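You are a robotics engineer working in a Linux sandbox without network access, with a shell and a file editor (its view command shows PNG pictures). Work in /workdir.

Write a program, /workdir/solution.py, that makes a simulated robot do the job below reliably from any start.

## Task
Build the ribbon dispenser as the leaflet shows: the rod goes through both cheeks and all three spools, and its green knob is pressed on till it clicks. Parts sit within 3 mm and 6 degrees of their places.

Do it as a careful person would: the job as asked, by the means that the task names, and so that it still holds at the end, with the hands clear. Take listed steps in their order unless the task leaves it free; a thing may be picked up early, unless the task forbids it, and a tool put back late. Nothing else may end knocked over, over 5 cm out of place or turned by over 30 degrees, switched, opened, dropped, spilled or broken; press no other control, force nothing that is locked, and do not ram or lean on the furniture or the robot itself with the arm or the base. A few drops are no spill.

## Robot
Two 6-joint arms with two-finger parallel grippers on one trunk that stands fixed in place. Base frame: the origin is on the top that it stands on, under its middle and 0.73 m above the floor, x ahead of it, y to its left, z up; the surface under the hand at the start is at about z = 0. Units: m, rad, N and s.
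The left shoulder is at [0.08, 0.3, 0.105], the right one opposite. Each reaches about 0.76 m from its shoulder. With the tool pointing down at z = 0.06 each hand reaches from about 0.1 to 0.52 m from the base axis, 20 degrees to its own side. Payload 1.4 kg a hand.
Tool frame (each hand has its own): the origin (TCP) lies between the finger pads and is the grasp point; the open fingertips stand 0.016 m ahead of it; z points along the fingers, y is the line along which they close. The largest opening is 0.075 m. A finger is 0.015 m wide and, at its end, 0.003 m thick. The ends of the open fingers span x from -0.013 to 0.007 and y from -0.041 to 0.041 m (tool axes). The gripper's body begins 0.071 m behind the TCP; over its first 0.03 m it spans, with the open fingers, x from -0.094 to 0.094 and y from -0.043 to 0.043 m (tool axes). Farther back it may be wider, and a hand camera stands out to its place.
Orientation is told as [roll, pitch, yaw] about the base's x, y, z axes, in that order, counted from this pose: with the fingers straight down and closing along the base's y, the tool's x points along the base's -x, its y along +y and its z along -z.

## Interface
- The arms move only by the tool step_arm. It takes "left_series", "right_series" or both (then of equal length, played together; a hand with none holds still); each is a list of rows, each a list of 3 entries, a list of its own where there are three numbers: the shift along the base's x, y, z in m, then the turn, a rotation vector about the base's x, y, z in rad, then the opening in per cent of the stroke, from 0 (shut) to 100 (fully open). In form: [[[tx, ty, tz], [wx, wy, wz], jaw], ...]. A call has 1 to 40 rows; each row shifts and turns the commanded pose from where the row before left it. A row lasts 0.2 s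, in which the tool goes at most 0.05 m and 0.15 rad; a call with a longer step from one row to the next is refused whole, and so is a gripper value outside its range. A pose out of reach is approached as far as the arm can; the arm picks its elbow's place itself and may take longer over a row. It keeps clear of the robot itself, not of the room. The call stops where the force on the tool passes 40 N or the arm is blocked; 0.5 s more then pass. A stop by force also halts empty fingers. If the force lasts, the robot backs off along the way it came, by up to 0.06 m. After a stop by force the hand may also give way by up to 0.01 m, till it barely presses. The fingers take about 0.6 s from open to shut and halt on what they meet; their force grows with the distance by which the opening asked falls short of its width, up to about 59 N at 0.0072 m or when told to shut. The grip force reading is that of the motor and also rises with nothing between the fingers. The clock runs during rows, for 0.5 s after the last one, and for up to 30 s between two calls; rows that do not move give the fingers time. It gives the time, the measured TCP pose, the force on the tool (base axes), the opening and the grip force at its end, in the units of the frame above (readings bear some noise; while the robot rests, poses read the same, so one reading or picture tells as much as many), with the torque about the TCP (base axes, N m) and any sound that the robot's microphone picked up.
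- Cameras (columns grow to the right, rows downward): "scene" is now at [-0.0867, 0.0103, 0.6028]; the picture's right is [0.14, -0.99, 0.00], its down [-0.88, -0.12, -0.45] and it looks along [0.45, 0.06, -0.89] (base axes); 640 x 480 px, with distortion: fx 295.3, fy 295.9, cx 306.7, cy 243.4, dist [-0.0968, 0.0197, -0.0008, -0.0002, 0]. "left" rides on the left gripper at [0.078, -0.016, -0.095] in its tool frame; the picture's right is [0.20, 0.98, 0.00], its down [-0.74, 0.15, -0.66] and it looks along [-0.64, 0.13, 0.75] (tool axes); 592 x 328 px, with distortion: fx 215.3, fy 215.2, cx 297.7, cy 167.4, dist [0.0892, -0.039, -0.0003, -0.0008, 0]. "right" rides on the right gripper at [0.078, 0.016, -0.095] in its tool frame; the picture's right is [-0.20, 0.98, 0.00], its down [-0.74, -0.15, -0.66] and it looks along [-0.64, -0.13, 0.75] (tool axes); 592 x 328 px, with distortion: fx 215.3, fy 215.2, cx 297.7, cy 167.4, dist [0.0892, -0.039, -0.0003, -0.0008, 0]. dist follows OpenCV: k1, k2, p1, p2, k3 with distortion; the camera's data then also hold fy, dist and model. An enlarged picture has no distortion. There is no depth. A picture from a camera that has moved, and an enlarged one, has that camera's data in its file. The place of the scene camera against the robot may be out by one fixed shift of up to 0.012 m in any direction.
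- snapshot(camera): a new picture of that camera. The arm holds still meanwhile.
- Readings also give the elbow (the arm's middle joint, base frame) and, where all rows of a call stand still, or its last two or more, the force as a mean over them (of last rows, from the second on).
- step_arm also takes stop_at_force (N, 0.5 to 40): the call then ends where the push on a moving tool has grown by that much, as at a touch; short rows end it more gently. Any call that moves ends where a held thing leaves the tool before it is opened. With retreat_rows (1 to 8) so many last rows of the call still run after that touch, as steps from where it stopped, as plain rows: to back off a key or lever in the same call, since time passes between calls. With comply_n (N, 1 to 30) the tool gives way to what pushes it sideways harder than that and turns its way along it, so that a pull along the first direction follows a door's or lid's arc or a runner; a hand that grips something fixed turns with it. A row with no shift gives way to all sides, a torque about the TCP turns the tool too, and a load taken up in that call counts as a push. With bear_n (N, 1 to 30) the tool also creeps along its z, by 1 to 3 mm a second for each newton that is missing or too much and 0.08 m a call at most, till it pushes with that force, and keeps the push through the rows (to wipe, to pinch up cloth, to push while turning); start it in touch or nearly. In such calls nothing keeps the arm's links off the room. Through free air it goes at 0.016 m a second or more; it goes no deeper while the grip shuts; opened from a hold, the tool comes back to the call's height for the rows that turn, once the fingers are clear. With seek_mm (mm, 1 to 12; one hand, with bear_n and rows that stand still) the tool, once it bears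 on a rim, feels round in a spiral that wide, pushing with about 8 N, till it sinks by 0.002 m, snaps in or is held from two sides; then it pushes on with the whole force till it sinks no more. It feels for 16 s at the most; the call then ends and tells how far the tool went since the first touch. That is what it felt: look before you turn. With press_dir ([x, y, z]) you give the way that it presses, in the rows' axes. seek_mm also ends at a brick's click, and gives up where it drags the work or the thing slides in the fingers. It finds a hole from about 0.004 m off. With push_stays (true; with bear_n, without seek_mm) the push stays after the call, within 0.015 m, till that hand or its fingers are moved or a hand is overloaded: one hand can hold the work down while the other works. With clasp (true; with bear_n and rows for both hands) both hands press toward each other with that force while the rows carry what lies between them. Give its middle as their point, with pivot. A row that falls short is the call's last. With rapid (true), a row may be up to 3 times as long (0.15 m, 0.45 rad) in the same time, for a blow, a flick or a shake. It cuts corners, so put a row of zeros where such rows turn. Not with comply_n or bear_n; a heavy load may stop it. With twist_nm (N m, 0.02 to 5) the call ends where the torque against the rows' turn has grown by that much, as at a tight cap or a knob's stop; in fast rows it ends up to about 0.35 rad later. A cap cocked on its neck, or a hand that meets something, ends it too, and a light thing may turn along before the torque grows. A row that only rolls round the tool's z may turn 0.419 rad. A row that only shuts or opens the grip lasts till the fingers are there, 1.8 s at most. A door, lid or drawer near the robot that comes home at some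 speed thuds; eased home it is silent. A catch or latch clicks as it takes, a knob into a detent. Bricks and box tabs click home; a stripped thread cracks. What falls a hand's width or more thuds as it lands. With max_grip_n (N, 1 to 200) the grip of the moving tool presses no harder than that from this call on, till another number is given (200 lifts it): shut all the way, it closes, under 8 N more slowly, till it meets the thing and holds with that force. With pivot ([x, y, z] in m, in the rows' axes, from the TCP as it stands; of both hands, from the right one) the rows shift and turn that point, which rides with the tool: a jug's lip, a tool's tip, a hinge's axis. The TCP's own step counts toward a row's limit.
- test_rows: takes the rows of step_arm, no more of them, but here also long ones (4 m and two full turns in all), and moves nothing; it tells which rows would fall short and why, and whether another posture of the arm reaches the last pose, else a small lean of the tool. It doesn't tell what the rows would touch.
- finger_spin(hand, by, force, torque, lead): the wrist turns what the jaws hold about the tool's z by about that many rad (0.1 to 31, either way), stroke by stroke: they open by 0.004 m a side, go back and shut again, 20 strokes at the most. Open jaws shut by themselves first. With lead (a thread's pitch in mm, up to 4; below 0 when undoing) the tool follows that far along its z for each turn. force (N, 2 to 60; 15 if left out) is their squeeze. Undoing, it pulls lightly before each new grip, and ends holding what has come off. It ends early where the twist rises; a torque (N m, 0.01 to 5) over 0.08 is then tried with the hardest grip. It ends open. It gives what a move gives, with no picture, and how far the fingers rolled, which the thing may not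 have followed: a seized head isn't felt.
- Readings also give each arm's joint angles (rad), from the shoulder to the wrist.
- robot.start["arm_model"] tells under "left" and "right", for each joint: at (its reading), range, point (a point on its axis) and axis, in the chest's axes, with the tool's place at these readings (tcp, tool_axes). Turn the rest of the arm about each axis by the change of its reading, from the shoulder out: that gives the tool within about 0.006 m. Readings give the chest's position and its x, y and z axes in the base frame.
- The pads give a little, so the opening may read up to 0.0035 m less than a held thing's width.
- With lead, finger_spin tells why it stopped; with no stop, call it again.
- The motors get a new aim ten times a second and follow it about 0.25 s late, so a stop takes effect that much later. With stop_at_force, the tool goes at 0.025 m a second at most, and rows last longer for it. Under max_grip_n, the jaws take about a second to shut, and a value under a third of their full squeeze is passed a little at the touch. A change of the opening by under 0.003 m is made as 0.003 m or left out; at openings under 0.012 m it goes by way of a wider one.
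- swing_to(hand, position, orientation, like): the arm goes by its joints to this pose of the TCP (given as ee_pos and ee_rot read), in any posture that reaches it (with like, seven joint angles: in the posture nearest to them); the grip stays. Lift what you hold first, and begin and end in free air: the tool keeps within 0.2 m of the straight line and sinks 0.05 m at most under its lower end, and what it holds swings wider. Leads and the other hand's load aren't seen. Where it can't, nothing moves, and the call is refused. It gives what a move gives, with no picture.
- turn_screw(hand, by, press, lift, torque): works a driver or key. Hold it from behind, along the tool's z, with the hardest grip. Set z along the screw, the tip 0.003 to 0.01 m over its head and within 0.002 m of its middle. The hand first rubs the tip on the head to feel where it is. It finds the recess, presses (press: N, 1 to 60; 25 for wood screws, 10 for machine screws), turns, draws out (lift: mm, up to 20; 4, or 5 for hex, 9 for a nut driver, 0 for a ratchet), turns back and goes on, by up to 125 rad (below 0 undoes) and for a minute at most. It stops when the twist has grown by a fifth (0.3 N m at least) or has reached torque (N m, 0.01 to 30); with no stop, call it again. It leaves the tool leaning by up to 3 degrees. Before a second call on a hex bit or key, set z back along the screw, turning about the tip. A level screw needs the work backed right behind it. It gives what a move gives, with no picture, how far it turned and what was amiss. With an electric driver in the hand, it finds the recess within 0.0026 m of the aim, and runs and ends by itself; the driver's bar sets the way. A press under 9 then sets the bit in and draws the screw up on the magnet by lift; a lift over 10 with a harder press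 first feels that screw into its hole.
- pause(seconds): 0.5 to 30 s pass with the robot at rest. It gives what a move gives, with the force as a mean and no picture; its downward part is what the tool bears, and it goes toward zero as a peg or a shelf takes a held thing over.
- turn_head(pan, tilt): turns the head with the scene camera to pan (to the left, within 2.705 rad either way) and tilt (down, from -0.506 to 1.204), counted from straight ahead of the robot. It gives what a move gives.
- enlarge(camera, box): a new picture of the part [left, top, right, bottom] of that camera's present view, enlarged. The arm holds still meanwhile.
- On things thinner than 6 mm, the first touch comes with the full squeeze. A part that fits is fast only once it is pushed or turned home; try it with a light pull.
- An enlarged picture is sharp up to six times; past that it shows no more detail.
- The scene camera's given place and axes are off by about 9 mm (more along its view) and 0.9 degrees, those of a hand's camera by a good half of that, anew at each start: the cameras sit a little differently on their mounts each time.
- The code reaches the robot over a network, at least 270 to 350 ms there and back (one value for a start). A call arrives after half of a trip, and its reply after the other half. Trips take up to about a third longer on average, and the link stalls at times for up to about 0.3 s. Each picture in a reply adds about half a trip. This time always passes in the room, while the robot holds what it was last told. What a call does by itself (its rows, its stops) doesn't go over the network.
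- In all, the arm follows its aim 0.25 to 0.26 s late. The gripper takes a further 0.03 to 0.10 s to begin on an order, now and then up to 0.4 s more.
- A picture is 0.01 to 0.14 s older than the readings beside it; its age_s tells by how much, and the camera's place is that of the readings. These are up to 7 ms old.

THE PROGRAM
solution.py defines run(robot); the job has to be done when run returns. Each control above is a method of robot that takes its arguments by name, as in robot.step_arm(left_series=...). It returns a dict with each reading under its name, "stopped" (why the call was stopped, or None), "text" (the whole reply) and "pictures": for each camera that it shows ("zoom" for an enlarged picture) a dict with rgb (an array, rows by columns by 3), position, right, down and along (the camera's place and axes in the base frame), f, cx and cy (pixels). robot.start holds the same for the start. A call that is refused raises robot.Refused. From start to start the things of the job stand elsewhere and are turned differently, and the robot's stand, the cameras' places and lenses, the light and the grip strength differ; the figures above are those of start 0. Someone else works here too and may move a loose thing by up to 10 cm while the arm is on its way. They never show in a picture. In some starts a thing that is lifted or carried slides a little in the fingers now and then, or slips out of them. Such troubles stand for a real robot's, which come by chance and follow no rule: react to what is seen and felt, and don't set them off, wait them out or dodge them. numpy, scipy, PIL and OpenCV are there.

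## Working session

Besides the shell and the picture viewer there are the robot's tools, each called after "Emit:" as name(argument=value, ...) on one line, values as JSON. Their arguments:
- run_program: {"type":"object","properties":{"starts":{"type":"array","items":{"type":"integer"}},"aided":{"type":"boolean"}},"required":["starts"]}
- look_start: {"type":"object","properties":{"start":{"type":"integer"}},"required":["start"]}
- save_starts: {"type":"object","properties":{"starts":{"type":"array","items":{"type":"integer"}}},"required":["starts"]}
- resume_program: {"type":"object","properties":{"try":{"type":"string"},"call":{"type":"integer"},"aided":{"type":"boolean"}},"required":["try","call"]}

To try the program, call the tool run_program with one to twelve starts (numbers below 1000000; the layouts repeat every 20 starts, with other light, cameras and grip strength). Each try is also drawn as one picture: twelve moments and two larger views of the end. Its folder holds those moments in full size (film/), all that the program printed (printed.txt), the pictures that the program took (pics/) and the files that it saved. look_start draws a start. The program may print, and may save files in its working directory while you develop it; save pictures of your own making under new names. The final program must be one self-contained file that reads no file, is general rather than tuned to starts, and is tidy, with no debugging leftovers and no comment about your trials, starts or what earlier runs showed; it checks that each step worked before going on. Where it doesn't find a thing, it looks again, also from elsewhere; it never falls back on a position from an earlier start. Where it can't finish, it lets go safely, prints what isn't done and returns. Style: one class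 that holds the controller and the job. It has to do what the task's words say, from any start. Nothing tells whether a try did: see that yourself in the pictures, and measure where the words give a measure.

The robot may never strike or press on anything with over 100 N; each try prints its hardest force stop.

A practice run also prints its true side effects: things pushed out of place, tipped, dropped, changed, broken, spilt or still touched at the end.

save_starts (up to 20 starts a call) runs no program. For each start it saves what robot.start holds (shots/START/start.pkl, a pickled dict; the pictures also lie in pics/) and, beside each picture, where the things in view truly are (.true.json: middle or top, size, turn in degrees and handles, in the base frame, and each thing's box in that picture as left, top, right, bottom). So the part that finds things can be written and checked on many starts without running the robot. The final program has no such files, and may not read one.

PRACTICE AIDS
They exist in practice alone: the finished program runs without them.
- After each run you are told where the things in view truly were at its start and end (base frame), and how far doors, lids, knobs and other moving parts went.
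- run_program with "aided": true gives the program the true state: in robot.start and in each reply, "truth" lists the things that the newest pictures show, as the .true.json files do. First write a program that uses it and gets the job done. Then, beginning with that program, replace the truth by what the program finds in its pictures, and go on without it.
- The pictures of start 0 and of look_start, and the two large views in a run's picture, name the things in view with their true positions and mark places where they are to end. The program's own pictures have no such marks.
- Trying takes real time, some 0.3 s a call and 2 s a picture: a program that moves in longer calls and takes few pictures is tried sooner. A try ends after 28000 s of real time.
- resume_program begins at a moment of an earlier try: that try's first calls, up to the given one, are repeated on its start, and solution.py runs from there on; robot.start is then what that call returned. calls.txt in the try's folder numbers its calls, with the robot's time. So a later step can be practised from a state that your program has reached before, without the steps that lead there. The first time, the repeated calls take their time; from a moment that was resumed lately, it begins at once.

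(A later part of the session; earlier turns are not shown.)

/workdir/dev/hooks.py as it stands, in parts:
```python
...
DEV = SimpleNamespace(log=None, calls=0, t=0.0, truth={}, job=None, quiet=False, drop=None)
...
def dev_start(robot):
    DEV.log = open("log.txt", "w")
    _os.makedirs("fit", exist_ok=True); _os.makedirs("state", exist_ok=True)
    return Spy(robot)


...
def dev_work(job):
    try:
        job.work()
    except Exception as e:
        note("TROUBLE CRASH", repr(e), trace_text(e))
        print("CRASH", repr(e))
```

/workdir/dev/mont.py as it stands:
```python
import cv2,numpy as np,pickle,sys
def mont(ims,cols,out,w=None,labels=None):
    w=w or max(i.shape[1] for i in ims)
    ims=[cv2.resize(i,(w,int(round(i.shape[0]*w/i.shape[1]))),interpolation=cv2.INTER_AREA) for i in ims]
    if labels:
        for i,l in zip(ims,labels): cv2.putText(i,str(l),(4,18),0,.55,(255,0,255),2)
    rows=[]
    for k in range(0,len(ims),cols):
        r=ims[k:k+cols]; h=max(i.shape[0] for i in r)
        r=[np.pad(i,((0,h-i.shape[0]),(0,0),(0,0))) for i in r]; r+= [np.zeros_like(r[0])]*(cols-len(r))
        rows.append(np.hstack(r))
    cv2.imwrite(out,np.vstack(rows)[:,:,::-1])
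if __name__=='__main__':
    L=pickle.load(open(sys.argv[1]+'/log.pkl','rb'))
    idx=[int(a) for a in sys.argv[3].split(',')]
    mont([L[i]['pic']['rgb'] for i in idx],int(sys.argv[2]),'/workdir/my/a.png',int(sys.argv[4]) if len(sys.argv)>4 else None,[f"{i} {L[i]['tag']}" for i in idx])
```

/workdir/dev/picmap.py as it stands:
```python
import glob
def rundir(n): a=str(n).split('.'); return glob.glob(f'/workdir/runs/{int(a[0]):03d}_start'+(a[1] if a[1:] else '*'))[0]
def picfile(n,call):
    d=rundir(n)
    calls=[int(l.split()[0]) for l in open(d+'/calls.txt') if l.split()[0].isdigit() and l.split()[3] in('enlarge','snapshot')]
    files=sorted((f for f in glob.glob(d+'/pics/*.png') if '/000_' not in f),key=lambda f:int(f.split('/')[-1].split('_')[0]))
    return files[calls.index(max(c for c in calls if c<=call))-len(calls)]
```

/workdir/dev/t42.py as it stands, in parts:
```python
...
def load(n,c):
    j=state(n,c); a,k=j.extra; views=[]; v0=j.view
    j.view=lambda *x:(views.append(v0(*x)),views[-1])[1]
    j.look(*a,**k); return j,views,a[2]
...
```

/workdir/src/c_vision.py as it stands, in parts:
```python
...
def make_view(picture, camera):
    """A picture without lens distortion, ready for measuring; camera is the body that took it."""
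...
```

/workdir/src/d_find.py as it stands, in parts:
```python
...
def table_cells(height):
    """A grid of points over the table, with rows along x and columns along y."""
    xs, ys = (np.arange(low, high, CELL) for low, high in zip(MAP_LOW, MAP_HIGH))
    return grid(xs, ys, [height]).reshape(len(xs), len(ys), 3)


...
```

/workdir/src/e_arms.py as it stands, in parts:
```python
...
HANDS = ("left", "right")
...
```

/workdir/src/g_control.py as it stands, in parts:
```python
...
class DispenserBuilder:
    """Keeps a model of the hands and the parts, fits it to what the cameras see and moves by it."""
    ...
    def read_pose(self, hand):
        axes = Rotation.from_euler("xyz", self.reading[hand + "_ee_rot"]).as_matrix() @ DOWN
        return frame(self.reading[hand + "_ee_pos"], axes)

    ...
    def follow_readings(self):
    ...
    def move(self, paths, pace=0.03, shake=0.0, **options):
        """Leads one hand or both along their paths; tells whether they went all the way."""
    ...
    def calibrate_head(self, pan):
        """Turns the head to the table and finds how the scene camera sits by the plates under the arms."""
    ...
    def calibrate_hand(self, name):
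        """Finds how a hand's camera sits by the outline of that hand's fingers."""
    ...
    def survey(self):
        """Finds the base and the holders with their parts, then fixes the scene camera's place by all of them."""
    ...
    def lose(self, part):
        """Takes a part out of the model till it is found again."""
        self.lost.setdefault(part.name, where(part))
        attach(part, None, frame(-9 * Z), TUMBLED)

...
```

View /workdir/runs/049_start259/film.png

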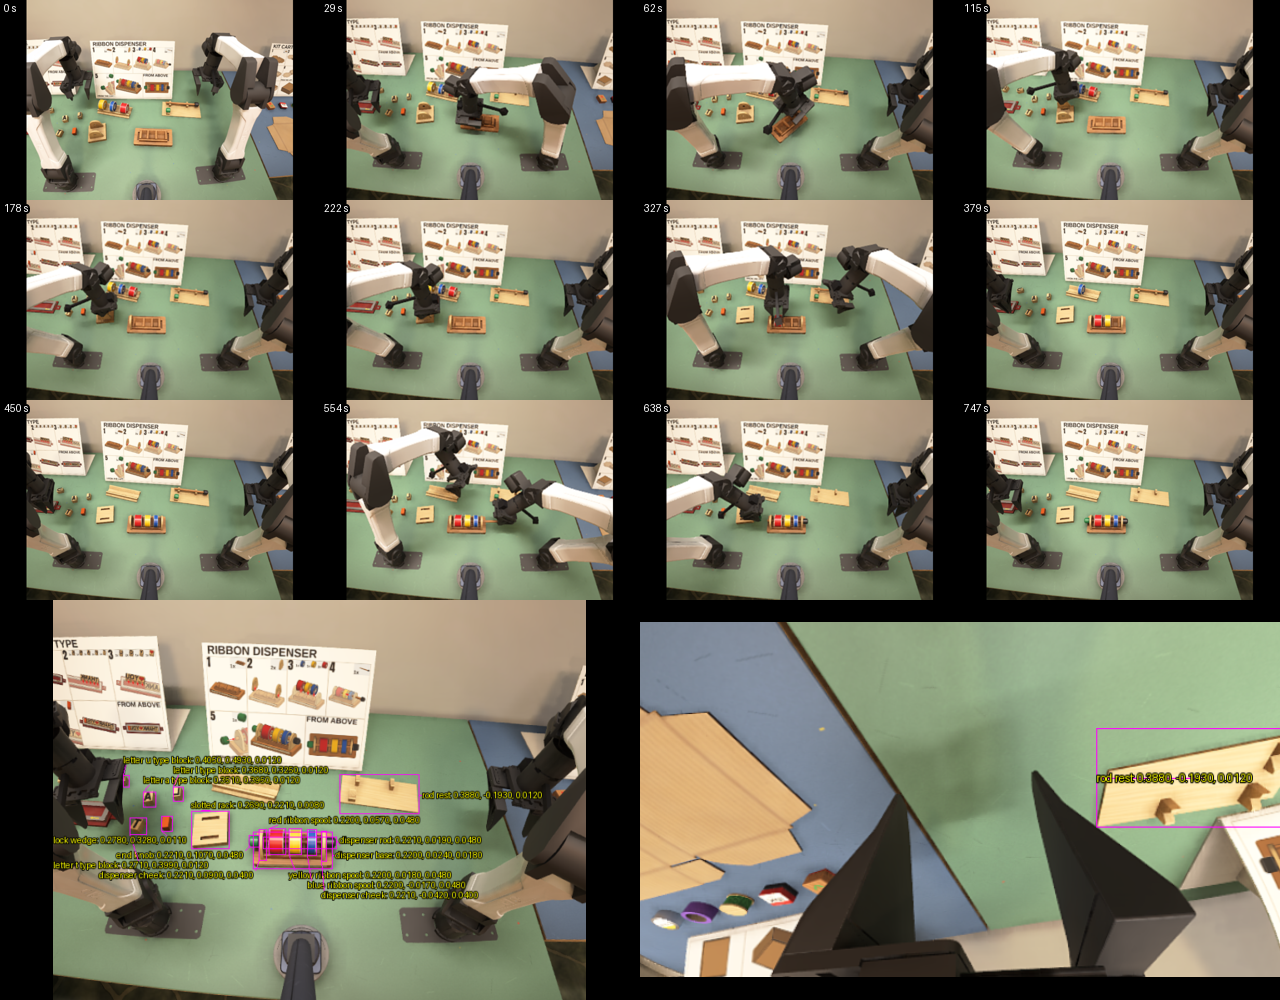

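Emit:
run_program(starts=[262,263,264,265,266,267,268,269,270,271])

```text
start 262: the program ran to its end; ended at 743 s after 433 calls; force stops 0; side effects: none; picture: runs/050_start262/film.png
truly, at the start (base frame, m): dispenser base middle [0.239, 0.089, 0.018], turned 20.0 degrees; red ribbon spool middle [0.387, 0.17, 0.036], turned 92.0 degrees; yellow ribbon spool middle [0.383, 0.286, 0.036], turned 92.0 degrees; blue ribbon spool middle [0.385, 0.23, 0.036], turned 92.0 degrees; dispenser cheek middle [0.242, 0.229, 0.037], turned 22.0 degrees; dispenser cheek middle [0.29, 0.249, 0.037], turned 22.0 degrees; dispenser rod middle [0.338, -0.146, 0.023], turned -94.0 degrees; end knob middle [0.299, -0.067, 0.022], turned 89.0 degrees; spool rest middle [0.385, 0.226, 0.009], turned -88.0 degrees; letter l type block middle [0.331, 0.414, 0.012], turned -77.0 degrees; slotted rack middle [0.266, 0.239, 0.008], turned -68.0 degrees; rod rest middle [0.314, -0.14, 0.012], turned -98.0 degrees; letter a type block middle [0.309, 0.483, 0.012], turned -73.0 degrees; dispenser leaflet middle [0.556, 0.045, 0.133], turned -86.0 degrees; letter u type block middle [0.357, 0.584, 0.012], turned -159.0 degrees; letter h type block middle [0.36, 0.674, 0.012], turned -95.0 degrees
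truly, at the end (base frame, m): dispenser base middle [0.214, 0.02, 0.018], turned -90.0 degrees; red ribbon spool middle [0.214, 0.055, 0.048], turned -129.0 degrees; yellow ribbon spool middle [0.214, 0.015, 0.048], turned -166.0 degrees; blue ribbon spool middle [0.214, -0.019, 0.048], turned 0.0 degrees; dispenser cheek middle [0.214, -0.046, 0.04], turned 90.0 degrees; dispenser cheek middle [0.214, 0.086, 0.04], turned 90.0 degrees; dispenser rod middle [0.215, 0.015, 0.048], turned 0.0 degrees; end knob middle [0.215, 0.103, 0.048], turned 179.0 degrees; lock wedge middle [0.241, 0.412, 0.011], turned -79.0 degrees; letter t type block middle [0.229, 0.481, 0.012], turned -98.0 degrees; letter l type block middle [0.331, 0.414, 0.012], turned -77.0 degrees; letter a type block middle [0.309, 0.483, 0.012], turned -73.0 degrees; slotted rack middle [0.267, 0.239, 0.008], turned -68.0 degrees; letter u type block middle [0.357, 0.584, 0.012], turned -159.0 degrees; spool rest middle [0.385, 0.226, 0.009], turned -88.0 degrees; rod rest middle [0.314, -0.14, 0.012], turned -98.0 degrees
Setback: the red has left the hand.
The dispenser is built.

start 263: the program ran to its end; ended at 618 s after 378 calls; force stops 0; side effects: none; picture: runs/050_start263/film.png
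truly, at the start (base frame, m): dispenser base middle [0.186, 0.002, 0.018], turned 51.0 degrees; red ribbon spool middle [0.328, 0.166, 0.036], turned 83.0 degrees; yellow ribbon spool middle [0.342, 0.281, 0.036], turned 83.0 degrees; blue ribbon spool middle [0.335, 0.225, 0.036], turned 83.0 degrees; dispenser cheek middle [0.157, 0.181, 0.037], turned 4.0 degrees; dispenser cheek middle [0.209, 0.185, 0.037], turned 4.0 degrees; dispenser rod middle [0.383, -0.165, 0.023], turned -76.0 degrees; end knob middle [0.322, -0.102, 0.022], turned 107.0 degrees; spool rest middle [0.335, 0.221, 0.009], turned -97.0 degrees; rod rest middle [0.358, -0.167, 0.012], turned -79.0 degrees; letter l type block middle [0.263, 0.394, 0.012], turned -75.0 degrees; letter a type block middle [0.239, 0.463, 0.012], turned -71.0 degrees; slotted rack middle [0.183, 0.183, 0.008], turned -86.0 degrees; dispenser leaflet middle [0.524, 0.041, 0.133], turned -85.0 degrees; letter t type block middle [0.159, 0.458, 0.012], turned -96.0 degrees; letter u type block middle [0.283, 0.566, 0.012], turned -157.0 degrees
truly, at the end (base frame, m): dispenser base middle [0.222, 0.016, 0.018], turned -90.0 degrees; red ribbon spool middle [0.222, 0.05, 0.048], turned -142.0 degrees; yellow ribbon spool middle [0.222, 0.01, 0.048], turned -129.0 degrees; blue ribbon spool middle [0.222, -0.024, 0.048], turned 0.0 degrees; dispenser cheek middle [0.222, -0.05, 0.04], turned 90.0 degrees; dispenser cheek middle [0.222, 0.082, 0.04], turned 90.0 degrees; dispenser rod middle [0.222, 0.011, 0.048], turned -180.0 degrees; end knob middle [0.221, 0.099, 0.048], turned -179.0 degrees; lock wedge middle [0.173, 0.389, 0.011], turned -77.0 degrees; letter l type block middle [0.263, 0.394, 0.012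], turned -75.0 degrees; letter a type block middle [0.239, 0.463, 0.012], turned -71.0 degrees; letter t type block middle [0.159, 0.458, 0.012], turned -96.0 degrees; letter u type block middle [0.283, 0.566, 0.012], turned -157.0 degrees; spool rest middle [0.335, 0.221, 0.009], turned -97.0 degrees; slotted rack middle [0.182, 0.183, 0.008], turned -86.0 degrees; rod rest middle [0.359, -0.167, 0.012], turned -79.0 degrees
The dispenser is built.

start 264: the program ran to its end; ended at 761 s after 488 calls; force stops 0; side effects: none; picture: runs/050_start264/film.png
truly, at the start (base frame, m): dispenser base middle [0.257, -0.007, 0.018], turned 53.0 degrees; red ribbon spool middle [0.4, 0.036, 0.036], turned 96.0 degrees; yellow ribbon spool middle [0.388, 0.151, 0.036], turned 96.0 degrees; blue ribbon spool middle [0.394, 0.095, 0.036], turned 96.0 degrees; dispenser cheek middle [0.222, 0.176, 0.037], turned 6.0 degrees; dispenser cheek middle [0.273, 0.181, 0.037], turned 6.0 degrees; dispenser rod middle [0.344, -0.237, 0.023], turned -66.0 degrees; end knob middle [0.273, -0.185, 0.022], turned 117.0 degrees; letter l type block middle [0.338, 0.296, 0.012], turned -74.0 degrees; letter a type block middle [0.313, 0.364, 0.012], turned -70.0 degrees; rod rest middle [0.319, -0.242, 0.012], turned -70.0 degrees; lock wedge middle [0.248, 0.289, 0.011], turned -76.0 degrees; letter t type block middle [0.233, 0.358, 0.012], turned -95.0 degrees; letter u type block middle [0.355, 0.467, 0.012], turned -156.0 degrees; slotted rack middle [0.248, 0.179, 0.008], turned -84.0 degrees; spool rest middle [0.394, 0.091, 0.009], turned -84.0 degrees
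truly, at the end (base frame, m): dispenser base middle [0.223, 0.017, 0.018], turned -90.0 degrees; red ribbon spool middle [0.223, 0.052, 0.048], turned 180.0 degrees; yellow ribbon spool middle [0.223, 0.012, 0.048], turned 179.0 degrees; blue ribbon spool middle [0.223, -0.023, 0.048], turned 0.0 degrees; dispenser cheek middle [0.223, -0.048, 0.04], turned 90.0 degrees; dispenser cheek middle [0.223, 0.084, 0.04], turned 90.0 degrees; dispenser rod middle [0.223, 0.013, 0.048], turned 180.0 degrees; end knob middle [0.223, 0.101, 0.048], turned 180.0 degrees; letter t type block middle [0.233, 0.358, 0.012], turned -95.0 degrees; letter a type block middle [0.313, 0.364, 0.012], turned -70.0 degrees; lock wedge middle [0.248, 0.289, 0.011], turned -76.0 degrees; letter u type block middle [0.355, 0.467, 0.012], turned -156.0 degrees; letter l type block middle [0.338, 0.296, 0.012], turned -74.0 degrees; letter h type block middle [0.353, 0.557, 0.012], turned -92.0 degrees; rod rest middle [0.32, -0.242, 0.012], turned -69.0 degrees; slotted rack middle [0.249, 0.179, 0.008], turned -84.0 degrees
The dispenser is built.

start 265: the program ran to its end; ended at 713 s after 429 calls; force stops 0; side effects: none; picture: runs/050_start265/film.png
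truly, at the start (base frame, m): dispenser base middle [0.238, -0.103, 0.018], turned 35.0 degrees; red ribbon spool middle [0.425, 0.031, 0.036], turned 102.0 degrees; yellow ribbon spool middle [0.401, 0.145, 0.036], turned 102.0 degrees; blue ribbon spool middle [0.412, 0.09, 0.036], turned 102.0 degrees; dispenser cheek middle [0.158, 0.177, 0.037], turned -19.0 degrees; dispenser cheek middle [0.207, 0.161, 0.037], turned -19.0 degrees; dispenser rod middle [0.333, -0.335, 0.023], turned -76.0 degrees; end knob middle [0.271, -0.272, 0.022], turned 107.0 degrees; letter l type block middle [0.365, 0.283, 0.012], turned -77.0 degrees; letter a type block middle [0.343, 0.353, 0.012], turned -73.0 degrees; rod rest middle [0.308, -0.337, 0.012], turned -79.0 degrees; lock wedge middle [0.275, 0.281, 0.011], turned -79.0 degrees; letter t type block middle [0.264, 0.351, 0.012], turned -98.0 degrees; letter u type block middle [0.391, 0.454, 0.012], turned -159.0 degrees; spool rest middle [0.413, 0.086, 0.009], turned -78.0 degrees; letter h type block middle [0.395, 0.544, 0.012], turned -95.0 degrees
truly, at the end (base frame, m): dispenser base middle [0.221, 0.008, 0.018], turned -90.0 degrees; red ribbon spool middle [0.22, 0.042, 0.048], turned -180.0 degrees; yellow ribbon spool middle [0.221, 0.002, 0.048], turned -180.0 degrees; blue ribbon spool middle [0.221, -0.033, 0.048], turned -31.0 degrees; dispenser cheek middle [0.22, 0.074, 0.04], turned 90.0 degrees; dispenser cheek middle [0.221, -0.058, 0.04], turned 90.0 degrees; dispenser rod middle [0.221, 0.003, 0.048], turned -180.0 degrees; end knob middle [0.22, 0.091, 0.048], turned 0.0 degrees; letter t type block middle [0.264, 0.351, 0.012], turned -98.0 degrees; rod rest middle [0.308, -0.337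, 0.012], turned -80.0 degrees; lock wedge middle [0.275, 0.281, 0.011], turned -79.0 degrees; letter a type block middle [0.343, 0.353, 0.012], turned -73.0 degrees; letter u type block middle [0.391, 0.454, 0.012], turned -159.0 degrees; letter l type block middle [0.365, 0.283, 0.012], turned -77.0 degrees; letter h type block middle [0.395, 0.544, 0.012], turned -95.0 degrees; slotted rack middle [0.182, 0.169, 0.008], turned -109.0 degrees
The dispenser is built.

start 266: the program ran to its end; ended at 535 s after 291 calls; force stops 0; side effects: none; picture: runs/050_start266/film.png
truly, at the start (base frame, m): dispenser base middle [0.266, 0.013, 0.018], turned 106.0 degrees; red ribbon spool middle [0.411, 0.036, 0.036], turned 93.0 degrees; yellow ribbon spool middle [0.405, 0.151, 0.036], turned 93.0 degrees; blue ribbon spool middle [0.408, 0.096, 0.036], turned 93.0 degrees; dispenser cheek middle [0.211, 0.186, 0.037], turned 4.0 degrees; dispenser cheek middle [0.263, 0.19, 0.037], turned 4.0 degrees; dispenser rod middle [0.426, -0.195, 0.023], turned -52.0 degrees; end knob middle [0.345, -0.163, 0.022], turned 131.0 degrees; letter l type block middle [0.337, 0.364, 0.012], turned -73.0 degrees; rod rest middle [0.404, -0.207, 0.012], turned -56.0 degrees; lock wedge middle [0.248, 0.357, 0.011], turned -75.0 degrees; letter a type block middle [0.312, 0.432, 0.012], turned -69.0 degrees; slotted rack middle [0.237, 0.188, 0.008], turned -86.0 degrees; spool rest middle [0.408, 0.092, 0.009], turned -87.0 degrees; letter u type block middle [0.353, 0.536, 0.012], turned -155.0 degrees; dispenser leaflet middle [0.601, -0.056, 0.133], turned -87.0 degrees
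truly, at the end (base frame, m): dispenser base middle [0.221, 0.018, 0.018], turned -91.0 degrees; red ribbon spool middle [0.411, 0.036, 0.036], turned 93.0 degrees; yellow ribbon spool middle [0.405, 0.151, 0.036], turned 93.0 degrees; blue ribbon spool middle [0.408, 0.096, 0.036], turned 93.0 degrees; dispenser cheek middle [0.212, 0.187, 0.037], turned 3.0 degrees; dispenser cheek middle [0.174, 0.119, 0.025], turned 76.0 degrees; dispenser rod middle [0.426, -0.195, 0.023], turned -52.0 degrees; end knob middle [0.345, -0.163, 0.022], turned 131.0 degrees; letter t type block middle [0.232, 0.426, 0.012], turned -94.0 degrees; lock wedge middle [0.248, 0.357, 0.011], turned -75.0 degrees; letter a type block middle [0.312, 0.432, 0.012], turned -69.0 degrees; letter l type block middle [0.337, 0.364, 0.012], turned -73.0 degrees; letter u type block middle [0.353, 0.536, 0.012], turned -155.0 degrees; slotted rack middle [0.238, 0.188, 0.008], turned -87.0 degrees; letter h type block middle [0.35, 0.626, 0.012], turned -91.0 degrees; rod rest middle [0.404, -0.207, 0.012], turned -56.0 degrees
Setback: the cheek 1 has left the hand.
Setback: the left hand did not get to its place.
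Setback: the left hand did not get to its place.
Setback: the left hand did not get to its place.
Setback: the left hand did not get to its place.
Setback: the left hand did not get to its place.
Not done: cheek 1, cheek 2, red, yellow, blue, rod, knob.

start 267: the program ran to its end; ended at 791 s after 457 calls; force stops 0; side effects: none; picture: runs/050_start267/film.png
truly, at the start (base frame, m): dispenser base middle [0.212, -0.048, 0.018], turned -112.0 degrees; red ribbon spool middle [0.334, -0.041, 0.036], turned 81.0 degrees; yellow ribbon spool middle [0.351, 0.074, 0.036], turned 81.0 degrees; blue ribbon spool middle [0.343, 0.018, 0.036], turned 81.0 degrees; dispenser cheek middle [0.122, 0.134, 0.037], turned -15.0 degrees; dispenser cheek middle [0.172, 0.12, 0.037], turned -15.0 degrees; dispenser rod middle [0.23, -0.34, 0.023], turned -105.0 degrees; end knob middle [0.207, -0.255, 0.022], turned 78.0 degrees; letter a type block middle [0.299, 0.311, 0.012], turned -79.0 degrees; letter l type block middle [0.312, 0.24, 0.012], turned -83.0 degrees; rod rest middle [0.207, -0.329, 0.012], turned -109.0 degrees; letter u type block middle [0.358, 0.406, 0.012], turned -165.0 degrees; letter t type block middle [0.219, 0.319, 0.012], turned -104.0 degrees; lock wedge middle [0.223, 0.248, 0.011], turned -85.0 degrees; letter h type block middle [0.372, 0.495, 0.012], turned -101.0 degrees; type leaflet middle [0.586, 0.495, 0.133], turned -95.0 degrees
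truly, at the end (base frame, m): dispenser base middle [0.239, 0.02, 0.018], turned -95.0 degrees; red ribbon spool middle [0.242, 0.055, 0.048], turned 175.0 degrees; yellow ribbon spool middle [0.238, 0.015, 0.048], turned 175.0 degrees; blue ribbon spool middle [0.235, -0.019, 0.048], turned 175.0 degrees; dispenser cheek middle [0.245, 0.086, 0.04], turned 85.0 degrees; dispenser cheek middle [0.233, -0.045, 0.04], turned -95.0 degrees; dispenser rod middle [0.239, 0.016, 0.048], turned 175.0 degrees; end knob middle [0.247, 0.103, 0.048], turned 175.0 degrees; letter t type block middle [0.219, 0.319, 0.012], turned -104.0 degrees; rod rest middle [0.208, -0.33, 0.012], turned -109.0 degrees; letter a type block middle [0.299, 0.311, 0.012], turned -79.0 degrees; letter u type block middle [0.358, 0.406, 0.012], turned -165.0 degrees; lock wedge middle [0.223, 0.248, 0.011], turned -85.0 degrees; letter h type block middle [0.372, 0.495, 0.012], turned -101.0 degrees; letter l type block middle [0.312, 0.24, 0.012], turned -83.0 degrees; slotted rack middle [0.147, 0.127, 0.008], turned -106.0 degrees
Setback: the yellow has left the hand.
The dispenser is built.

start 268: the program ran to its end; ended at 693 s after 408 calls; force stops 0; side effects: none; picture: runs/050_start268/film.png
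truly, at the start (base frame, m): dispenser base middle [0.192, -0.125, 0.018], turned -30.0 degrees; red ribbon spool middle [0.342, 0.111, 0.036], turned 98.0 degrees; yellow ribbon spool middle [0.325, 0.226, 0.036], turned 98.0 degrees; blue ribbon spool middle [0.333, 0.17, 0.036], turned 98.0 degrees; dispenser cheek middle [0.121, 0.074, 0.037], turned 23.0 degrees; dispenser cheek middle [0.169, 0.094, 0.037], turned 23.0 degrees; dispenser rod middle [0.4, -0.203, 0.023], turned -74.0 degrees; end knob middle [0.337, -0.143, 0.022], turned 109.0 degrees; letter l type block middle [0.289, 0.281, 0.012], turned -73.0 degrees; rod rest middle [0.375, -0.206, 0.012], turned -78.0 degrees; letter a type block middle [0.262, 0.349, 0.012], turned -69.0 degrees; spool rest middle [0.334, 0.166, 0.009], turned -82.0 degrees; letter u type block middle [0.302, 0.453, 0.012], turned -155.0 degrees; lock wedge middle [0.199, 0.272, 0.011], turned -75.0 degrees; letter t type block middle [0.182, 0.341, 0.012], turned -94.0 degrees; letter h type block middle [0.299, 0.543, 0.012], turned -91.0 degrees
truly, at the end (base frame, m): dispenser base middle [0.251, 0.022, 0.018], turned -90.0 degrees; red ribbon spool middle [0.251, 0.056, 0.048], turned -108.0 degrees; yellow ribbon spool middle [0.251, 0.016, 0.048], turned -5.0 degrees; blue ribbon spool middle [0.251, -0.018, 0.048], turned 0.0 degrees; dispenser cheek middle [0.252, -0.044, 0.04], turned -90.0 degrees; dispenser cheek middle [0.251, 0.088, 0.04], turned 90.0 degrees; dispenser rod middle [0.252, 0.017, 0.048], turned -180.0 degrees; end knob middle [0.251, 0.105, 0.048], turned -180.0 degrees; letter t type block middle [0.182, 0.341, 0.012], turned -94.0 degrees; letter a type block middle [0.262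, 0.349, 0.012], turned -69.0 degrees; letter u type block middle [0.302, 0.453, 0.012], turned -155.0 degrees; lock wedge middle [0.199, 0.272, 0.011], turned -75.0 degrees; letter l type block middle [0.289, 0.281, 0.012], turned -73.0 degrees; letter h type block middle [0.299, 0.543, 0.012], turned -91.0 degrees; rod rest middle [0.376, -0.206, 0.012], turned -77.0 degrees; spool rest middle [0.334, 0.167, 0.009], turned -82.0 degrees
Setback: the base is not where it was.
The dispenser is built.

start 269: the program ran to its end; ended at 682 s after 383 calls; force stops 0; side effects: none; picture: runs/050_start269/film.png
truly, at the start (base frame, m): dispenser base middle [0.188, -0.015, 0.018], turned 134.0 degrees; red ribbon spool middle [0.399, 0.101, 0.036], turned 90.0 degrees; yellow ribbon spool middle [0.4, 0.217, 0.036], turned 90.0 degrees; blue ribbon spool middle [0.399, 0.161, 0.036], turned 90.0 degrees; dispenser cheek middle [0.19, 0.142, 0.037], turned 17.0 degrees; dispenser cheek middle [0.24, 0.157, 0.037], turned 17.0 degrees; dispenser rod middle [0.434, -0.122, 0.023], turned -69.0 degrees; end knob middle [0.366, -0.066, 0.022], turned 113.0 degrees; letter l type block middle [0.327, 0.357, 0.012], turned -73.0 degrees; spool rest middle [0.399, 0.157, 0.009], turned -90.0 degrees; letter a type block middle [0.301, 0.425, 0.012], turned -69.0 degrees; lock wedge middle [0.237, 0.349, 0.011], turned -75.0 degrees; rod rest middle [0.409, -0.126, 0.012], turned -73.0 degrees; slotted rack middle [0.215, 0.15, 0.008], turned -73.0 degrees; letter u type block middle [0.343, 0.528, 0.012], turned -155.0 degrees; dispenser leaflet middle [0.59, 0.067, 0.133], turned -82.0 degrees
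truly, at the end (base frame, m): dispenser base middle [0.231, -0.004, 0.018], turned -90.0 degrees; red ribbon spool middle [0.231, 0.03, 0.048], turned -180.0 degrees; yellow ribbon spool middle [0.231, -0.01, 0.048], turned 0.0 degrees; blue ribbon spool middle [0.231, -0.044, 0.048], turned -180.0 degrees; dispenser cheek middle [0.232, -0.07, 0.04], turned 90.0 degrees; dispenser cheek middle [0.231, 0.062, 0.04], turned 90.0 degrees; dispenser rod middle [0.231, -0.009, 0.048], turned -180.0 degrees; end knob middle [0.231, 0.079, 0.048], turned 180.0 degrees; letter t type block middle [0.221, 0.418, 0.012], turned -94.0 degrees; lock wedge middle [0.237, 0.349, 0.011], turned -75.0 degrees; letter a type block middle [0.301, 0.425, 0.012], turned -69.0 degrees; letter l type block middle [0.327, 0.357, 0.012], turned -73.0 degrees; letter u type block middle [0.343, 0.528, 0.012], turned -155.0 degrees; letter h type block middle [0.34, 0.619, 0.012], turned -91.0 degrees; slotted rack middle [0.214, 0.149, 0.008], turned -73.0 degrees; spool rest middle [0.399, 0.157, 0.009], turned -90.0 degrees
The dispenser is built.

start 270: the program ran to its end; ended at 645 s after 391 calls; force stops 0; side effects: none; picture: runs/050_start270/film.png
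truly, at the start (base frame, m): dispenser base middle [0.185, -0.059, 0.018], turned 41.0 degrees; red ribbon spool middle [0.402, 0.218, 0.036], turned 86.0 degrees; yellow ribbon spool middle [0.411, 0.334, 0.036], turned 86.0 degrees; blue ribbon spool middle [0.407, 0.278, 0.036], turned 86.0 degrees; dispenser cheek middle [0.253, 0.166, 0.037], turned -33.0 degrees; dispenser cheek middle [0.296, 0.137, 0.037], turned -33.0 degrees; dispenser rod middle [0.419, -0.204, 0.023], turned -93.0 degrees; end knob middle [0.379, -0.126, 0.022], turned 90.0 degrees; spool rest middle [0.406, 0.274, 0.009], turned -94.0 degrees; letter l type block middle [0.39, 0.392, 0.012], turned -84.0 degrees; rod rest middle [0.395, -0.198, 0.012], turned -97.0 degrees; lock wedge middle [0.3, 0.401, 0.011], turned -86.0 degrees; letter a type block middle [0.377, 0.464, 0.012], turned -80.0 degrees; slotted rack middle [0.275, 0.151, 0.008], turned -123.0 degrees; letter t type block middle [0.297, 0.472, 0.012], turned -105.0 degrees; letter u type block middle [0.436, 0.559, 0.012], turned -166.0 degrees
truly, at the end (base frame, m): dispenser base middle [0.212, 0.004, 0.018], turned -90.0 degrees; red ribbon spool middle [0.211, 0.038, 0.048], turned -145.0 degrees; yellow ribbon spool middle [0.212, -0.001, 0.048], turned -170.0 degrees; blue ribbon spool middle [0.212, -0.036, 0.048], turned 0.0 degrees; dispenser cheek middle [0.211, 0.07, 0.04], turned 91.0 degrees; dispenser cheek middle [0.213, -0.062, 0.04], turned 90.0 degrees; dispenser rod middle [0.212, -0.001, 0.048], turned -180.0 degrees; end knob middle [0.211, 0.087, 0.048], turned 1.0 degrees; lock wedge middle [0.3, 0.401, 0.011], turned -86.0 degrees; letter t type block middle [0.297, 0.472, 0.012],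 turned -105.0 degrees; letter a type block middle [0.377, 0.464, 0.012], turned -80.0 degrees; letter l type block middle [0.39, 0.392, 0.012], turned -84.0 degrees; spool rest middle [0.406, 0.274, 0.009], turned -94.0 degrees; slotted rack middle [0.274, 0.152, 0.008], turned -123.0 degrees; letter u type block middle [0.436, 0.559, 0.012], turned -166.0 degrees; rod rest middle [0.395, -0.199, 0.012], turned -97.0 degrees
The dispenser is built.

start 271: the program ran to its end; ended at 641 s after 374 calls; force stops 0; side effects: none; picture: runs/050_start271/film.png
truly, at the start (base frame, m): dispenser base middle [0.108, 0.113, 0.018], turned 4.0 degrees; red ribbon spool middle [0.386, 0.244, 0.036], turned 87.0 degrees; yellow ribbon spool middle [0.391, 0.36, 0.036], turned 87.0 degrees; blue ribbon spool middle [0.388, 0.304, 0.036], turned 87.0 degrees; dispenser cheek middle [0.24, 0.297, 0.037], turned -26.0 degrees; dispenser cheek middle [0.287, 0.275, 0.037], turned -26.0 degrees; dispenser rod middle [0.429, -0.054, 0.023], turned -69.0 degrees; end knob middle [0.36, 0.001, 0.022], turned 114.0 degrees; spool rest middle [0.388, 0.3, 0.009], turned -93.0 degrees; slotted rack middle [0.263, 0.286, 0.008], turned -116.0 degrees; letter l type block middle [0.338, 0.435, 0.012], turned -74.0 degrees; letter a type block middle [0.313, 0.503, 0.012], turned -70.0 degrees; dispenser leaflet middle [0.584, 0.121, 0.133], turned -88.0 degrees; rod rest middle [0.404, -0.058, 0.012], turned -72.0 degrees; letter t type block middle [0.233, 0.497, 0.012], turned -95.0 degrees; letter u type block middle [0.356, 0.607, 0.012], turned -156.0 degrees
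truly, at the end (base frame, m): dispenser base middle [0.219, 0.016, 0.018], turned -90.0 degrees; red ribbon spool middle [0.219, 0.05, 0.048], turned -9.0 degrees; yellow ribbon spool middle [0.219, 0.01, 0.048], turned -27.0 degrees; blue ribbon spool middle [0.22, -0.024, 0.048], turned 0.0 degrees; dispenser cheek middle [0.219, 0.082, 0.04], turned -90.0 degrees; dispenser cheek middle [0.22, -0.05, 0.04], turned -90.0 degrees; dispenser rod middle [0.22, 0.011, 0.048], turned -180.0 degrees; end knob middle [0.219, 0.099, 0.048], turned -180.0 degrees; lock wedge middle [0.249, 0.428, 0.011], turned -76.0 degrees; letter t type block middle [0.233, 0.497, 0.012], turned -95.0 degrees; letter l type block middle [0.338, 0.435, 0.012], turned -74.0 degrees; slotted rack middle [0.264, 0.286, 0.008], turned -116.0 degrees; letter a type block middle [0.313, 0.503, 0.012], turned -70.0 degrees; spool rest middle [0.388, 0.299, 0.009], turned -93.0 degrees; letter u type block middle [0.356, 0.607, 0.012], turned -156.0 degrees; letter h type block middle [0.354, 0.697, 0.012], turned -92.0 degrees
The dispenser is built.
```

```bash
cd /workdir && awk '{printf "%s:%s:%s ", $1,$2,substr($4,1,2)}' runs/050_start266/calls.txt | cut -c600-2300; echo; ls runs/050_start266/film | tr '\n' ' '; cat dev/v.py
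```

```text
7:93.6:te 58:94.0:te 59:99.2:st 60:101.2:st 61:101.6:en 62:102.0:en 63:107.0:st 64:107.3:en 65:109.8:st 66:111.8:st 67:113.7:st 68:117.2:st 69:118.2:st 70:119.3:st 71:120.9:st 72:122.5:st 73:123.6:st 74:124.8:st 75:126.4:st 76:129.9:st 77:130.2:en 78:131.2:en 79:132.2:en 80:133.1:en 81:134.2:sn 82:134.7:sn 83:135.2:en 84:136.4:en 85:137.5:en 86:143.3:en 87:144.2:en 88:145.2:en 89:146.1:en 90:146.8:en 91:148.0:te 92:148.3:te 93:148.6:te 94:153.5:st 95:155.5:st 96:155.8:en 97:156.2:en 98:160.3:st 99:160.6:en 100:163.8:st 101:166.1:st 102:168.0:st 103:174.4:st 104:179.3:st 105:181.3:st 106:181.6:en 107:182.1:en 108:182.5:en 109:185.7:st 110:186.9:st 111:187.9:st 112:188.9:st 113:190.6:st 114:195.4:st 115:196.4:st 116:203.0:st 117:205.2:st 118:207.3:st 119:208.5:st 120:209.8:st 121:211.0:st 122:212.2:st 123:213.4:st 124:214.7:st 125:215.9:st 126:217.2:st 127:218.8:st 128:219.8:st 129:221.0:st 130:222.7:st 131:227.3:st 132:227.7:en 133:228.6:en 134:229.6:en 135:230.6:en 136:231.3:en 137:232.4:te 138:232.8:te 139:237.6:st 140:239.6:st 141:239.9:en 142:240.4:en 143:244.4:st 144:244.7:en 145:247.1:st 146:249.3:st 147:251.2:st 148:257.6:st 149:262.5:st 150:264.5:st 151:264.9:en 152:265.3:en 153:265.8:en 154:269.0:st 155:270.2:st 156:271.3:st 157:272.3:st 158:273.9:st 159:278.8:st 160:279.8:st 161:286.2:st 162:288.5:st 163:290.5:st 164:291.7:st 165:293.0:st 166:294.3:st 167:295.5:st 168:296.7:st 169:298.1:st 170:299.3:st 171:300.8:st 172:302.5:st 173:303.5:st 174:304.7:st 175:306.4:st 176:311.0:st 177:311.4:en 178:312.3:en 179:313.3:en 180:314.3:en 181:315.2:en 182:316.5:te 183:316.8:te 184:317.1:te 185:317.5:te 186:322.3:st 187:324.3:st 188:324.6:en 189:325.1:en 190:329.6:st 191:32

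00_0s.png 01_12s.png 02_45s.png 03_69s.png 04_93s.png 05_121s.png 06_164s.png 07_207s.png 08_258s.png 09_322s.png 10_457s.png 11_535s.png """v.py cols width run:call,call run:call ... ; prefix call with p for the raw picture; the nearest fit at or before the call is shown"""
import sys,glob,cv2,os
sys.path.insert(0,'/workdir/dev')
from mont import mont
from picmap import *
ims=[];lab=[]
if os.path.exists('/workdir/my/a.png'): os.remove('/workdir/my/a.png')
for a in sys.argv[3:]:
    r,cs=a.split(':'); d=rundir(r); have=sorted(int(os.path.basename(f)[:-4]) for f in glob.glob(d+'/fit/*.jpg'))
    for c in cs.split(','):
        if c[0]=='p': f=picfile(r,int(c[1:]))
        elif c[0]=='f': f=sorted(glob.glob(d+'/film/*.png'))[int(c[1:])]
        else: c=max(h for h in have if h<=int(c)); f=f'{d}/fit/{c:03d}.jpg'
        ims.append(cv2.imread(f)[:,:,::-1].copy()); lab.append(f'{r}:{c}')
mont(ims,int(sys.argv[1]),'/workdir/my/a.png',int(sys.argv[2]),lab)
```

View /workdir/runs/050_start266/film.png

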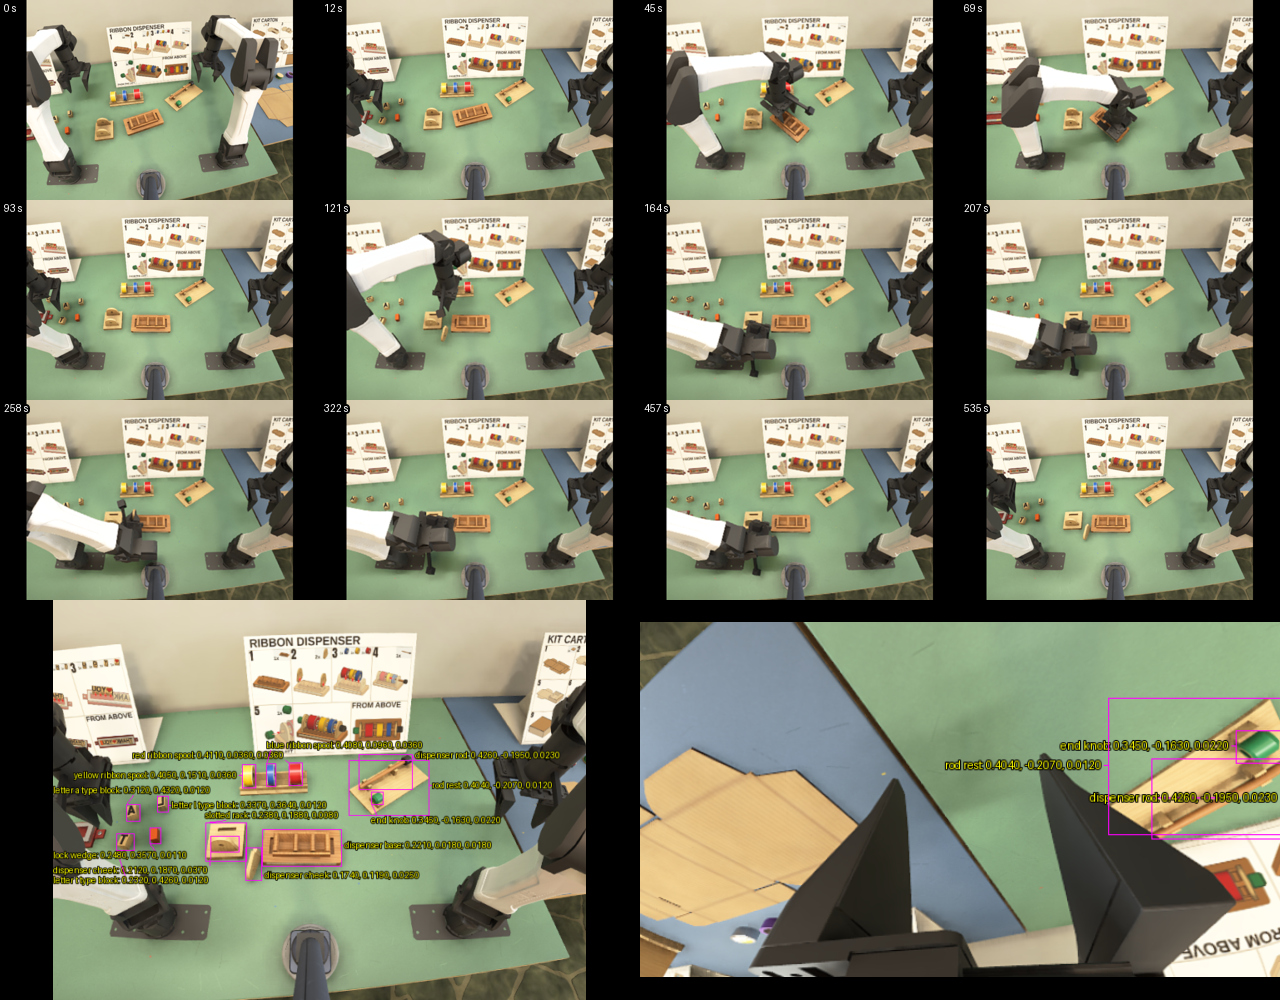

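Emit:
save_starts(starts=[266])

```text
shots/266: start.pkl, pics/000_scene.true.json, pics/000_right.true.json, pics/000_left.true.json
```

```bash
cd /workdir && cat > dev/r_res.py <<'E'
MOST_SETBACKS = 2
RUN, START, CALL, LOST = "/workdir/runs/050_start266", 266, 76, "cheek 1"


def run(robot):
    import json
    DEV.calls = CALL
    spy = dev_start(robot)
    now = spy.start
    spy.start = _pickle.load(open(f"/workdir/shots/{START}/start.pkl", "rb"))
    job = DispenserBuilder(spy)
    job.reading = now
    for h in HANDS:
        job.hands[h].command = job.read_pose(h)
    job.follow_readings()
    job.move({h: [] for h in HANDS})
    job.calibrate_head(0.0)
    for h in HANDS:
        job.calibrate_hand(h)
    job.survey()
    f = RUN + "/pics/016_scene"
    job.overview = make_view(dict(json.load(open(f + ".json")), rgb=cv2.imread(f + ".png")[:, :, ::-1].copy()), job.cameras["scene"])
    cells = table_cells(0)
    job.clutter[np.linalg.norm(cells[..., :2] - [0.174, 0.119], axis=-1) < 0.07] = 0
    job.lose(job.things[LOST])
    add = DispenserBuilder.add_part

    def only(self, name):
        if name != LOST:
            raise KeyError("done")
        add(self, name)
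    DispenserBuilder.add_part = only
    dev_work(job)
E
python3 dev/build.py dev/r_res.py; grep -n "def stations" -B3 -A190 src/g_control.py | cut -d- -f2- | sed -n '1,60p;124,182p'
```

```text
2389 lines
    def in_base(self, name):
        return inverse(where(self.things["base"])) @ where(self.things[name])

662:    def stations(self, name):
        """Free places where a part can be put down, the best first: the holder there, if any, and the pose on it."""
        points = np.vstack([part.corners for part in self.shapes[name].solids])
        points = np.vstack([points, (points + points[::-1]) / 2])
        for holder, place in holder_places(name):
            others = [thing for thing in self.things.values() if thing.name not in (name, holder)]
            if clearance(apply(where(self.things[holder]) @ place, points), others) > 2 * MM:
                yield self.things[holder], place
        room = table_room(self.view("scene"))
        for pose in table_places(name, points):
            if on_map(room, apply(pose, points)).min() > 0.018:
                yield None, pose

    def lift(self, name, carry):
        note("carry", name, carry.hand, carry.cost, "grip", self.grips[name].index(carry.grip) if 0 else [g is carry.grip for g in self.grips[name]].index(True), carry.opening)
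        self.park(other_hand(carry.hand))
        self.pick(name, carry)
        self.go(carry.hand, [raised(self.hands[carry.hand].local, 0.02)], 0.005)

    def set_down(self, hand, holder, place):
        """Lowers the hand's load to a place on a holder or on the table till it bears there, and lets it go."""
        load = self.hands[hand].load
        self.go(hand, self.route(hand, self.tool_for(hand, raised(where(holder) @ place, HOVER)), 0.13))
        self.settle(hand, self.tool_for(hand, raised(where(holder) @ place, HOVER - 0.01)))
        if holder is not None:
            self.look(["scene", hand], holder, load)
        pose = where(holder) @ place
        for up in np.arange(9, -16, -3) * MM:
            self.go(hand, [self.tool_for(hand, raised(pose, up))], 0.003)
            if where(load)[2, 3] > pose[2, 3] + up + 3 * MM:
                break
        attach(load, holder, pose, IN_TROUGH)
        if holder is None:
            lay(load)
        self.release(hand)

    def bring_near(self, name, goal, hands):
        """Puts a part where one of these hands can take it in a grip that suits its goal, or else nearer to that."""
        self.park(*HANDS)
        takes, plans = self.takes(name, where(self.things[name]), HANDS, False), []
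        for rank, (holder, place) in zip(range(150), self.stations(name)):
            carry = self.best_carry(name, takes, where(holder) @ place)
            if carry:
                onward = self.best_carry(name, self.takes(name, carry.goal, hands, True), goal)
                cost = carry.cost + (onward.cost if onward else 100) + 2 * (holder is None) + 0.02 * rank
                plans.append((cost, carry, holder))
            if sum(plan[0] < 100 for plan in plans) == 10:
                break
        if not plans:
            raise RuntimeError(f"the {name} is out of reach")
        _, carry, holder = min(plans, key=lambda plan: plan[0])
        note("station", name, carry.hand, holder and holder.name, carry.goal[:3, 3] / MM, carry.goal[:3, 0], np.sort([plan[0] for plan in plans])[:6])
        self.lift(name, carry)
        self.set_down(carry.hand, holder, inverse(where(holder)) @ carry.goal)
        self.take_stock()

    def best_pass(self, name, goal):

    def fetch(self, name, seat, hands):
        """Picks a part up in a grip that suits this pose in the base's frame; gives the hand and the pose."""
        base = self.things["base"]
        for _ in range(3):
            carry = self.best_carry(name, self.takes(name, where(self.things[name]), hands, True), where(base) @ seat)
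            if carry:
                seat = inverse(where(base)) @ carry.goal
                self.lift(name, carry)
                return carry.hand, seat
            if name in CHEEKS:
                return self.pass_over(name, seat)
            self.bring_near(name, where(base) @ seat, hands)
        raise RuntimeError(f"the {name} cannot be taken in a grip that suits its place")

    def lower_cheek(self, hand, holder, seat):
        """Sets one corner of the tab into the slot, feeling across for it, then rights the cheek and pushes it home."""
        corner = frame(np.array([0, 20, -HOLE - TAB]) * MM)
        goal, outward = where(holder) @ seat @ corner, np.sign(seat[0, 3] * seat[0, 0])

        def poses(*stops):
            return [self.tool_for(hand, goal @ frame(np.array([x * outward, y, z]) * MM, rot(-X * lean * DEG))
                                  @ inverse(corner)) for x, y, z, lean in stops]

        self.go(hand, poses((1.5, -3, 28, 9)), 0.005)
        for across in (0.5, -1.2, 2, -2.5):
            self.go(hand, poses((across, -3, 14, 9), (across, -3, 5.5, 9)), 0.002, shake=0.008)
            note("   corner", show(twist_to(frame(), inverse(goal) @ where(self.hands[hand].load) @ corner)))
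            if (inverse(goal) @ where(self.hands[hand].load) @ corner)[2, 3] < 8 * MM:
                break
        home = poses((0, 3.5, 6, 9), (0, 3.5, 5, 3), (0, 3, 1, 1), (0, -2, -3, -1), (0, 0, -3, 0))
        self.go(hand, home, 0.0015, shake=0.008)

    def insert(self, hand, holder, seat, cameras):
        """Sets a cheek into a slot or a spool into its bay, and lets it go once it is seen to sit there."""
        load = self.hands[hand].load
        self.go(hand, self.route(hand, self.tool_for(hand, raised(where(holder) @ seat, HOVER + 0.005)), 0.14))
        if other_hand(hand) in cameras:
            self.watch(other_hand(hand))
        for _ in range(5):
            self.settle(hand, self.tool_for(hand, raised(where(holder) @ seat, HOVER)))
            self.look(cameras, holder, load)
            if load.name in CHEEKS:
                self.lower_cheek(hand, holder, seat)
            else:
                path = [self.tool_for(hand, raised(where(holder) @ seat, up * MM)) for up in (25, -2.5)]
                self.go(hand, path, 0.003, shake=0.008)
            self.go(hand, [self.hands[hand].local], 0.004)
            self.look(cameras, holder, load)
            miss = twist_to(where(holder) @ seat, where(load))
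            note("SEAT", load.name, show(miss))
            settles = load.name in SPOOLS and np.linalg.norm(miss[:2]) < 1.5 * MM and miss[2] < 6 * MM
            if settles or np.linalg.norm(miss[:3]) < 3 * MM and miss[2] < 1.5 * MM:
                attach(load, holder, where(holder) @ seat, SEATED[load.name])
                return self.release(hand)
        raise RuntimeError(f"the {load.name} does not go into its place")

    def rod_at(self, tip, aside=(0, 0)):
        """The right tool's pose that holds the rod's tip at this x and this far aside from the axis (mm).
```

Emit:
resume_program(try="050_start266", call=76, aided=true)

```text
start 266: the program ran to its end; ended at 399 s after 148 calls; force stops 0; side effects: none; picture: runs/052_start266/film.png
truly, at the start (base frame, m): dispenser base middle [0.266, 0.013, 0.018], turned 106.0 degrees; red ribbon spool middle [0.411, 0.036, 0.036], turned 93.0 degrees; yellow ribbon spool middle [0.405, 0.151, 0.036], turned 93.0 degrees; blue ribbon spool middle [0.408, 0.096, 0.036], turned 93.0 degrees; dispenser cheek middle [0.211, 0.186, 0.037], turned 4.0 degrees; dispenser cheek middle [0.263, 0.19, 0.037], turned 4.0 degrees; dispenser rod middle [0.426, -0.195, 0.023], turned -52.0 degrees; end knob middle [0.345, -0.163, 0.022], turned 131.0 degrees; letter l type block middle [0.337, 0.364, 0.012], turned -73.0 degrees; rod rest middle [0.404, -0.207, 0.012], turned -56.0 degrees; lock wedge middle [0.248, 0.357, 0.011], turned -75.0 degrees; letter a type block middle [0.312, 0.432, 0.012], turned -69.0 degrees; slotted rack middle [0.237, 0.188, 0.008], turned -86.0 degrees; spool rest middle [0.408, 0.092, 0.009], turned -87.0 degrees; letter u type block middle [0.353, 0.536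, 0.012], turned -155.0 degrees; dispenser leaflet middle [0.601, -0.056, 0.133], turned -87.0 degrees
truly, at the end (base frame, m): dispenser base middle [0.22, 0.006, 0.018], turned -90.0 degrees; red ribbon spool middle [0.411, 0.036, 0.036], turned 93.0 degrees; yellow ribbon spool middle [0.405, 0.151, 0.036], turned 93.0 degrees; blue ribbon spool middle [0.408, 0.096, 0.036], turned 93.0 degrees; dispenser cheek middle [0.212, 0.187, 0.037], turned 3.0 degrees; dispenser cheek middle [0.17, 0.124, 0.025], turned 76.0 degrees; dispenser rod middle [0.426, -0.195, 0.023], turned -52.0 degrees; end knob middle [0.345, -0.163, 0.022], turned 131.0 degrees; letter t type block middle [0.232, 0.426, 0.012], turned -94.0 degrees; lock wedge middle [0.248, 0.357, 0.011], turned -75.0 degrees; letter a type block middle [0.312, 0.432, 0.012], turned -69.0 degrees; letter l type block middle [0.337, 0.364, 0.012], turned -73.0 degrees; letter u type block middle [0.353, 0.536, 0.012], turned -155.0 degrees; slotted rack middle [0.238, 0.188, 0.008], turned -87.0 degrees; letter h type block middle [0.35, 0.626, 0.012], turned -91.0 degrees; rod rest middle [0.404, -0.207, 0.012], turned -56.0 degrees
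Setback: the left hand did not get to its place.
Setback: the left hand did not get to its place.
Not done: cheek 1, cheek 2, red, yellow, blue, rod, knob.
```

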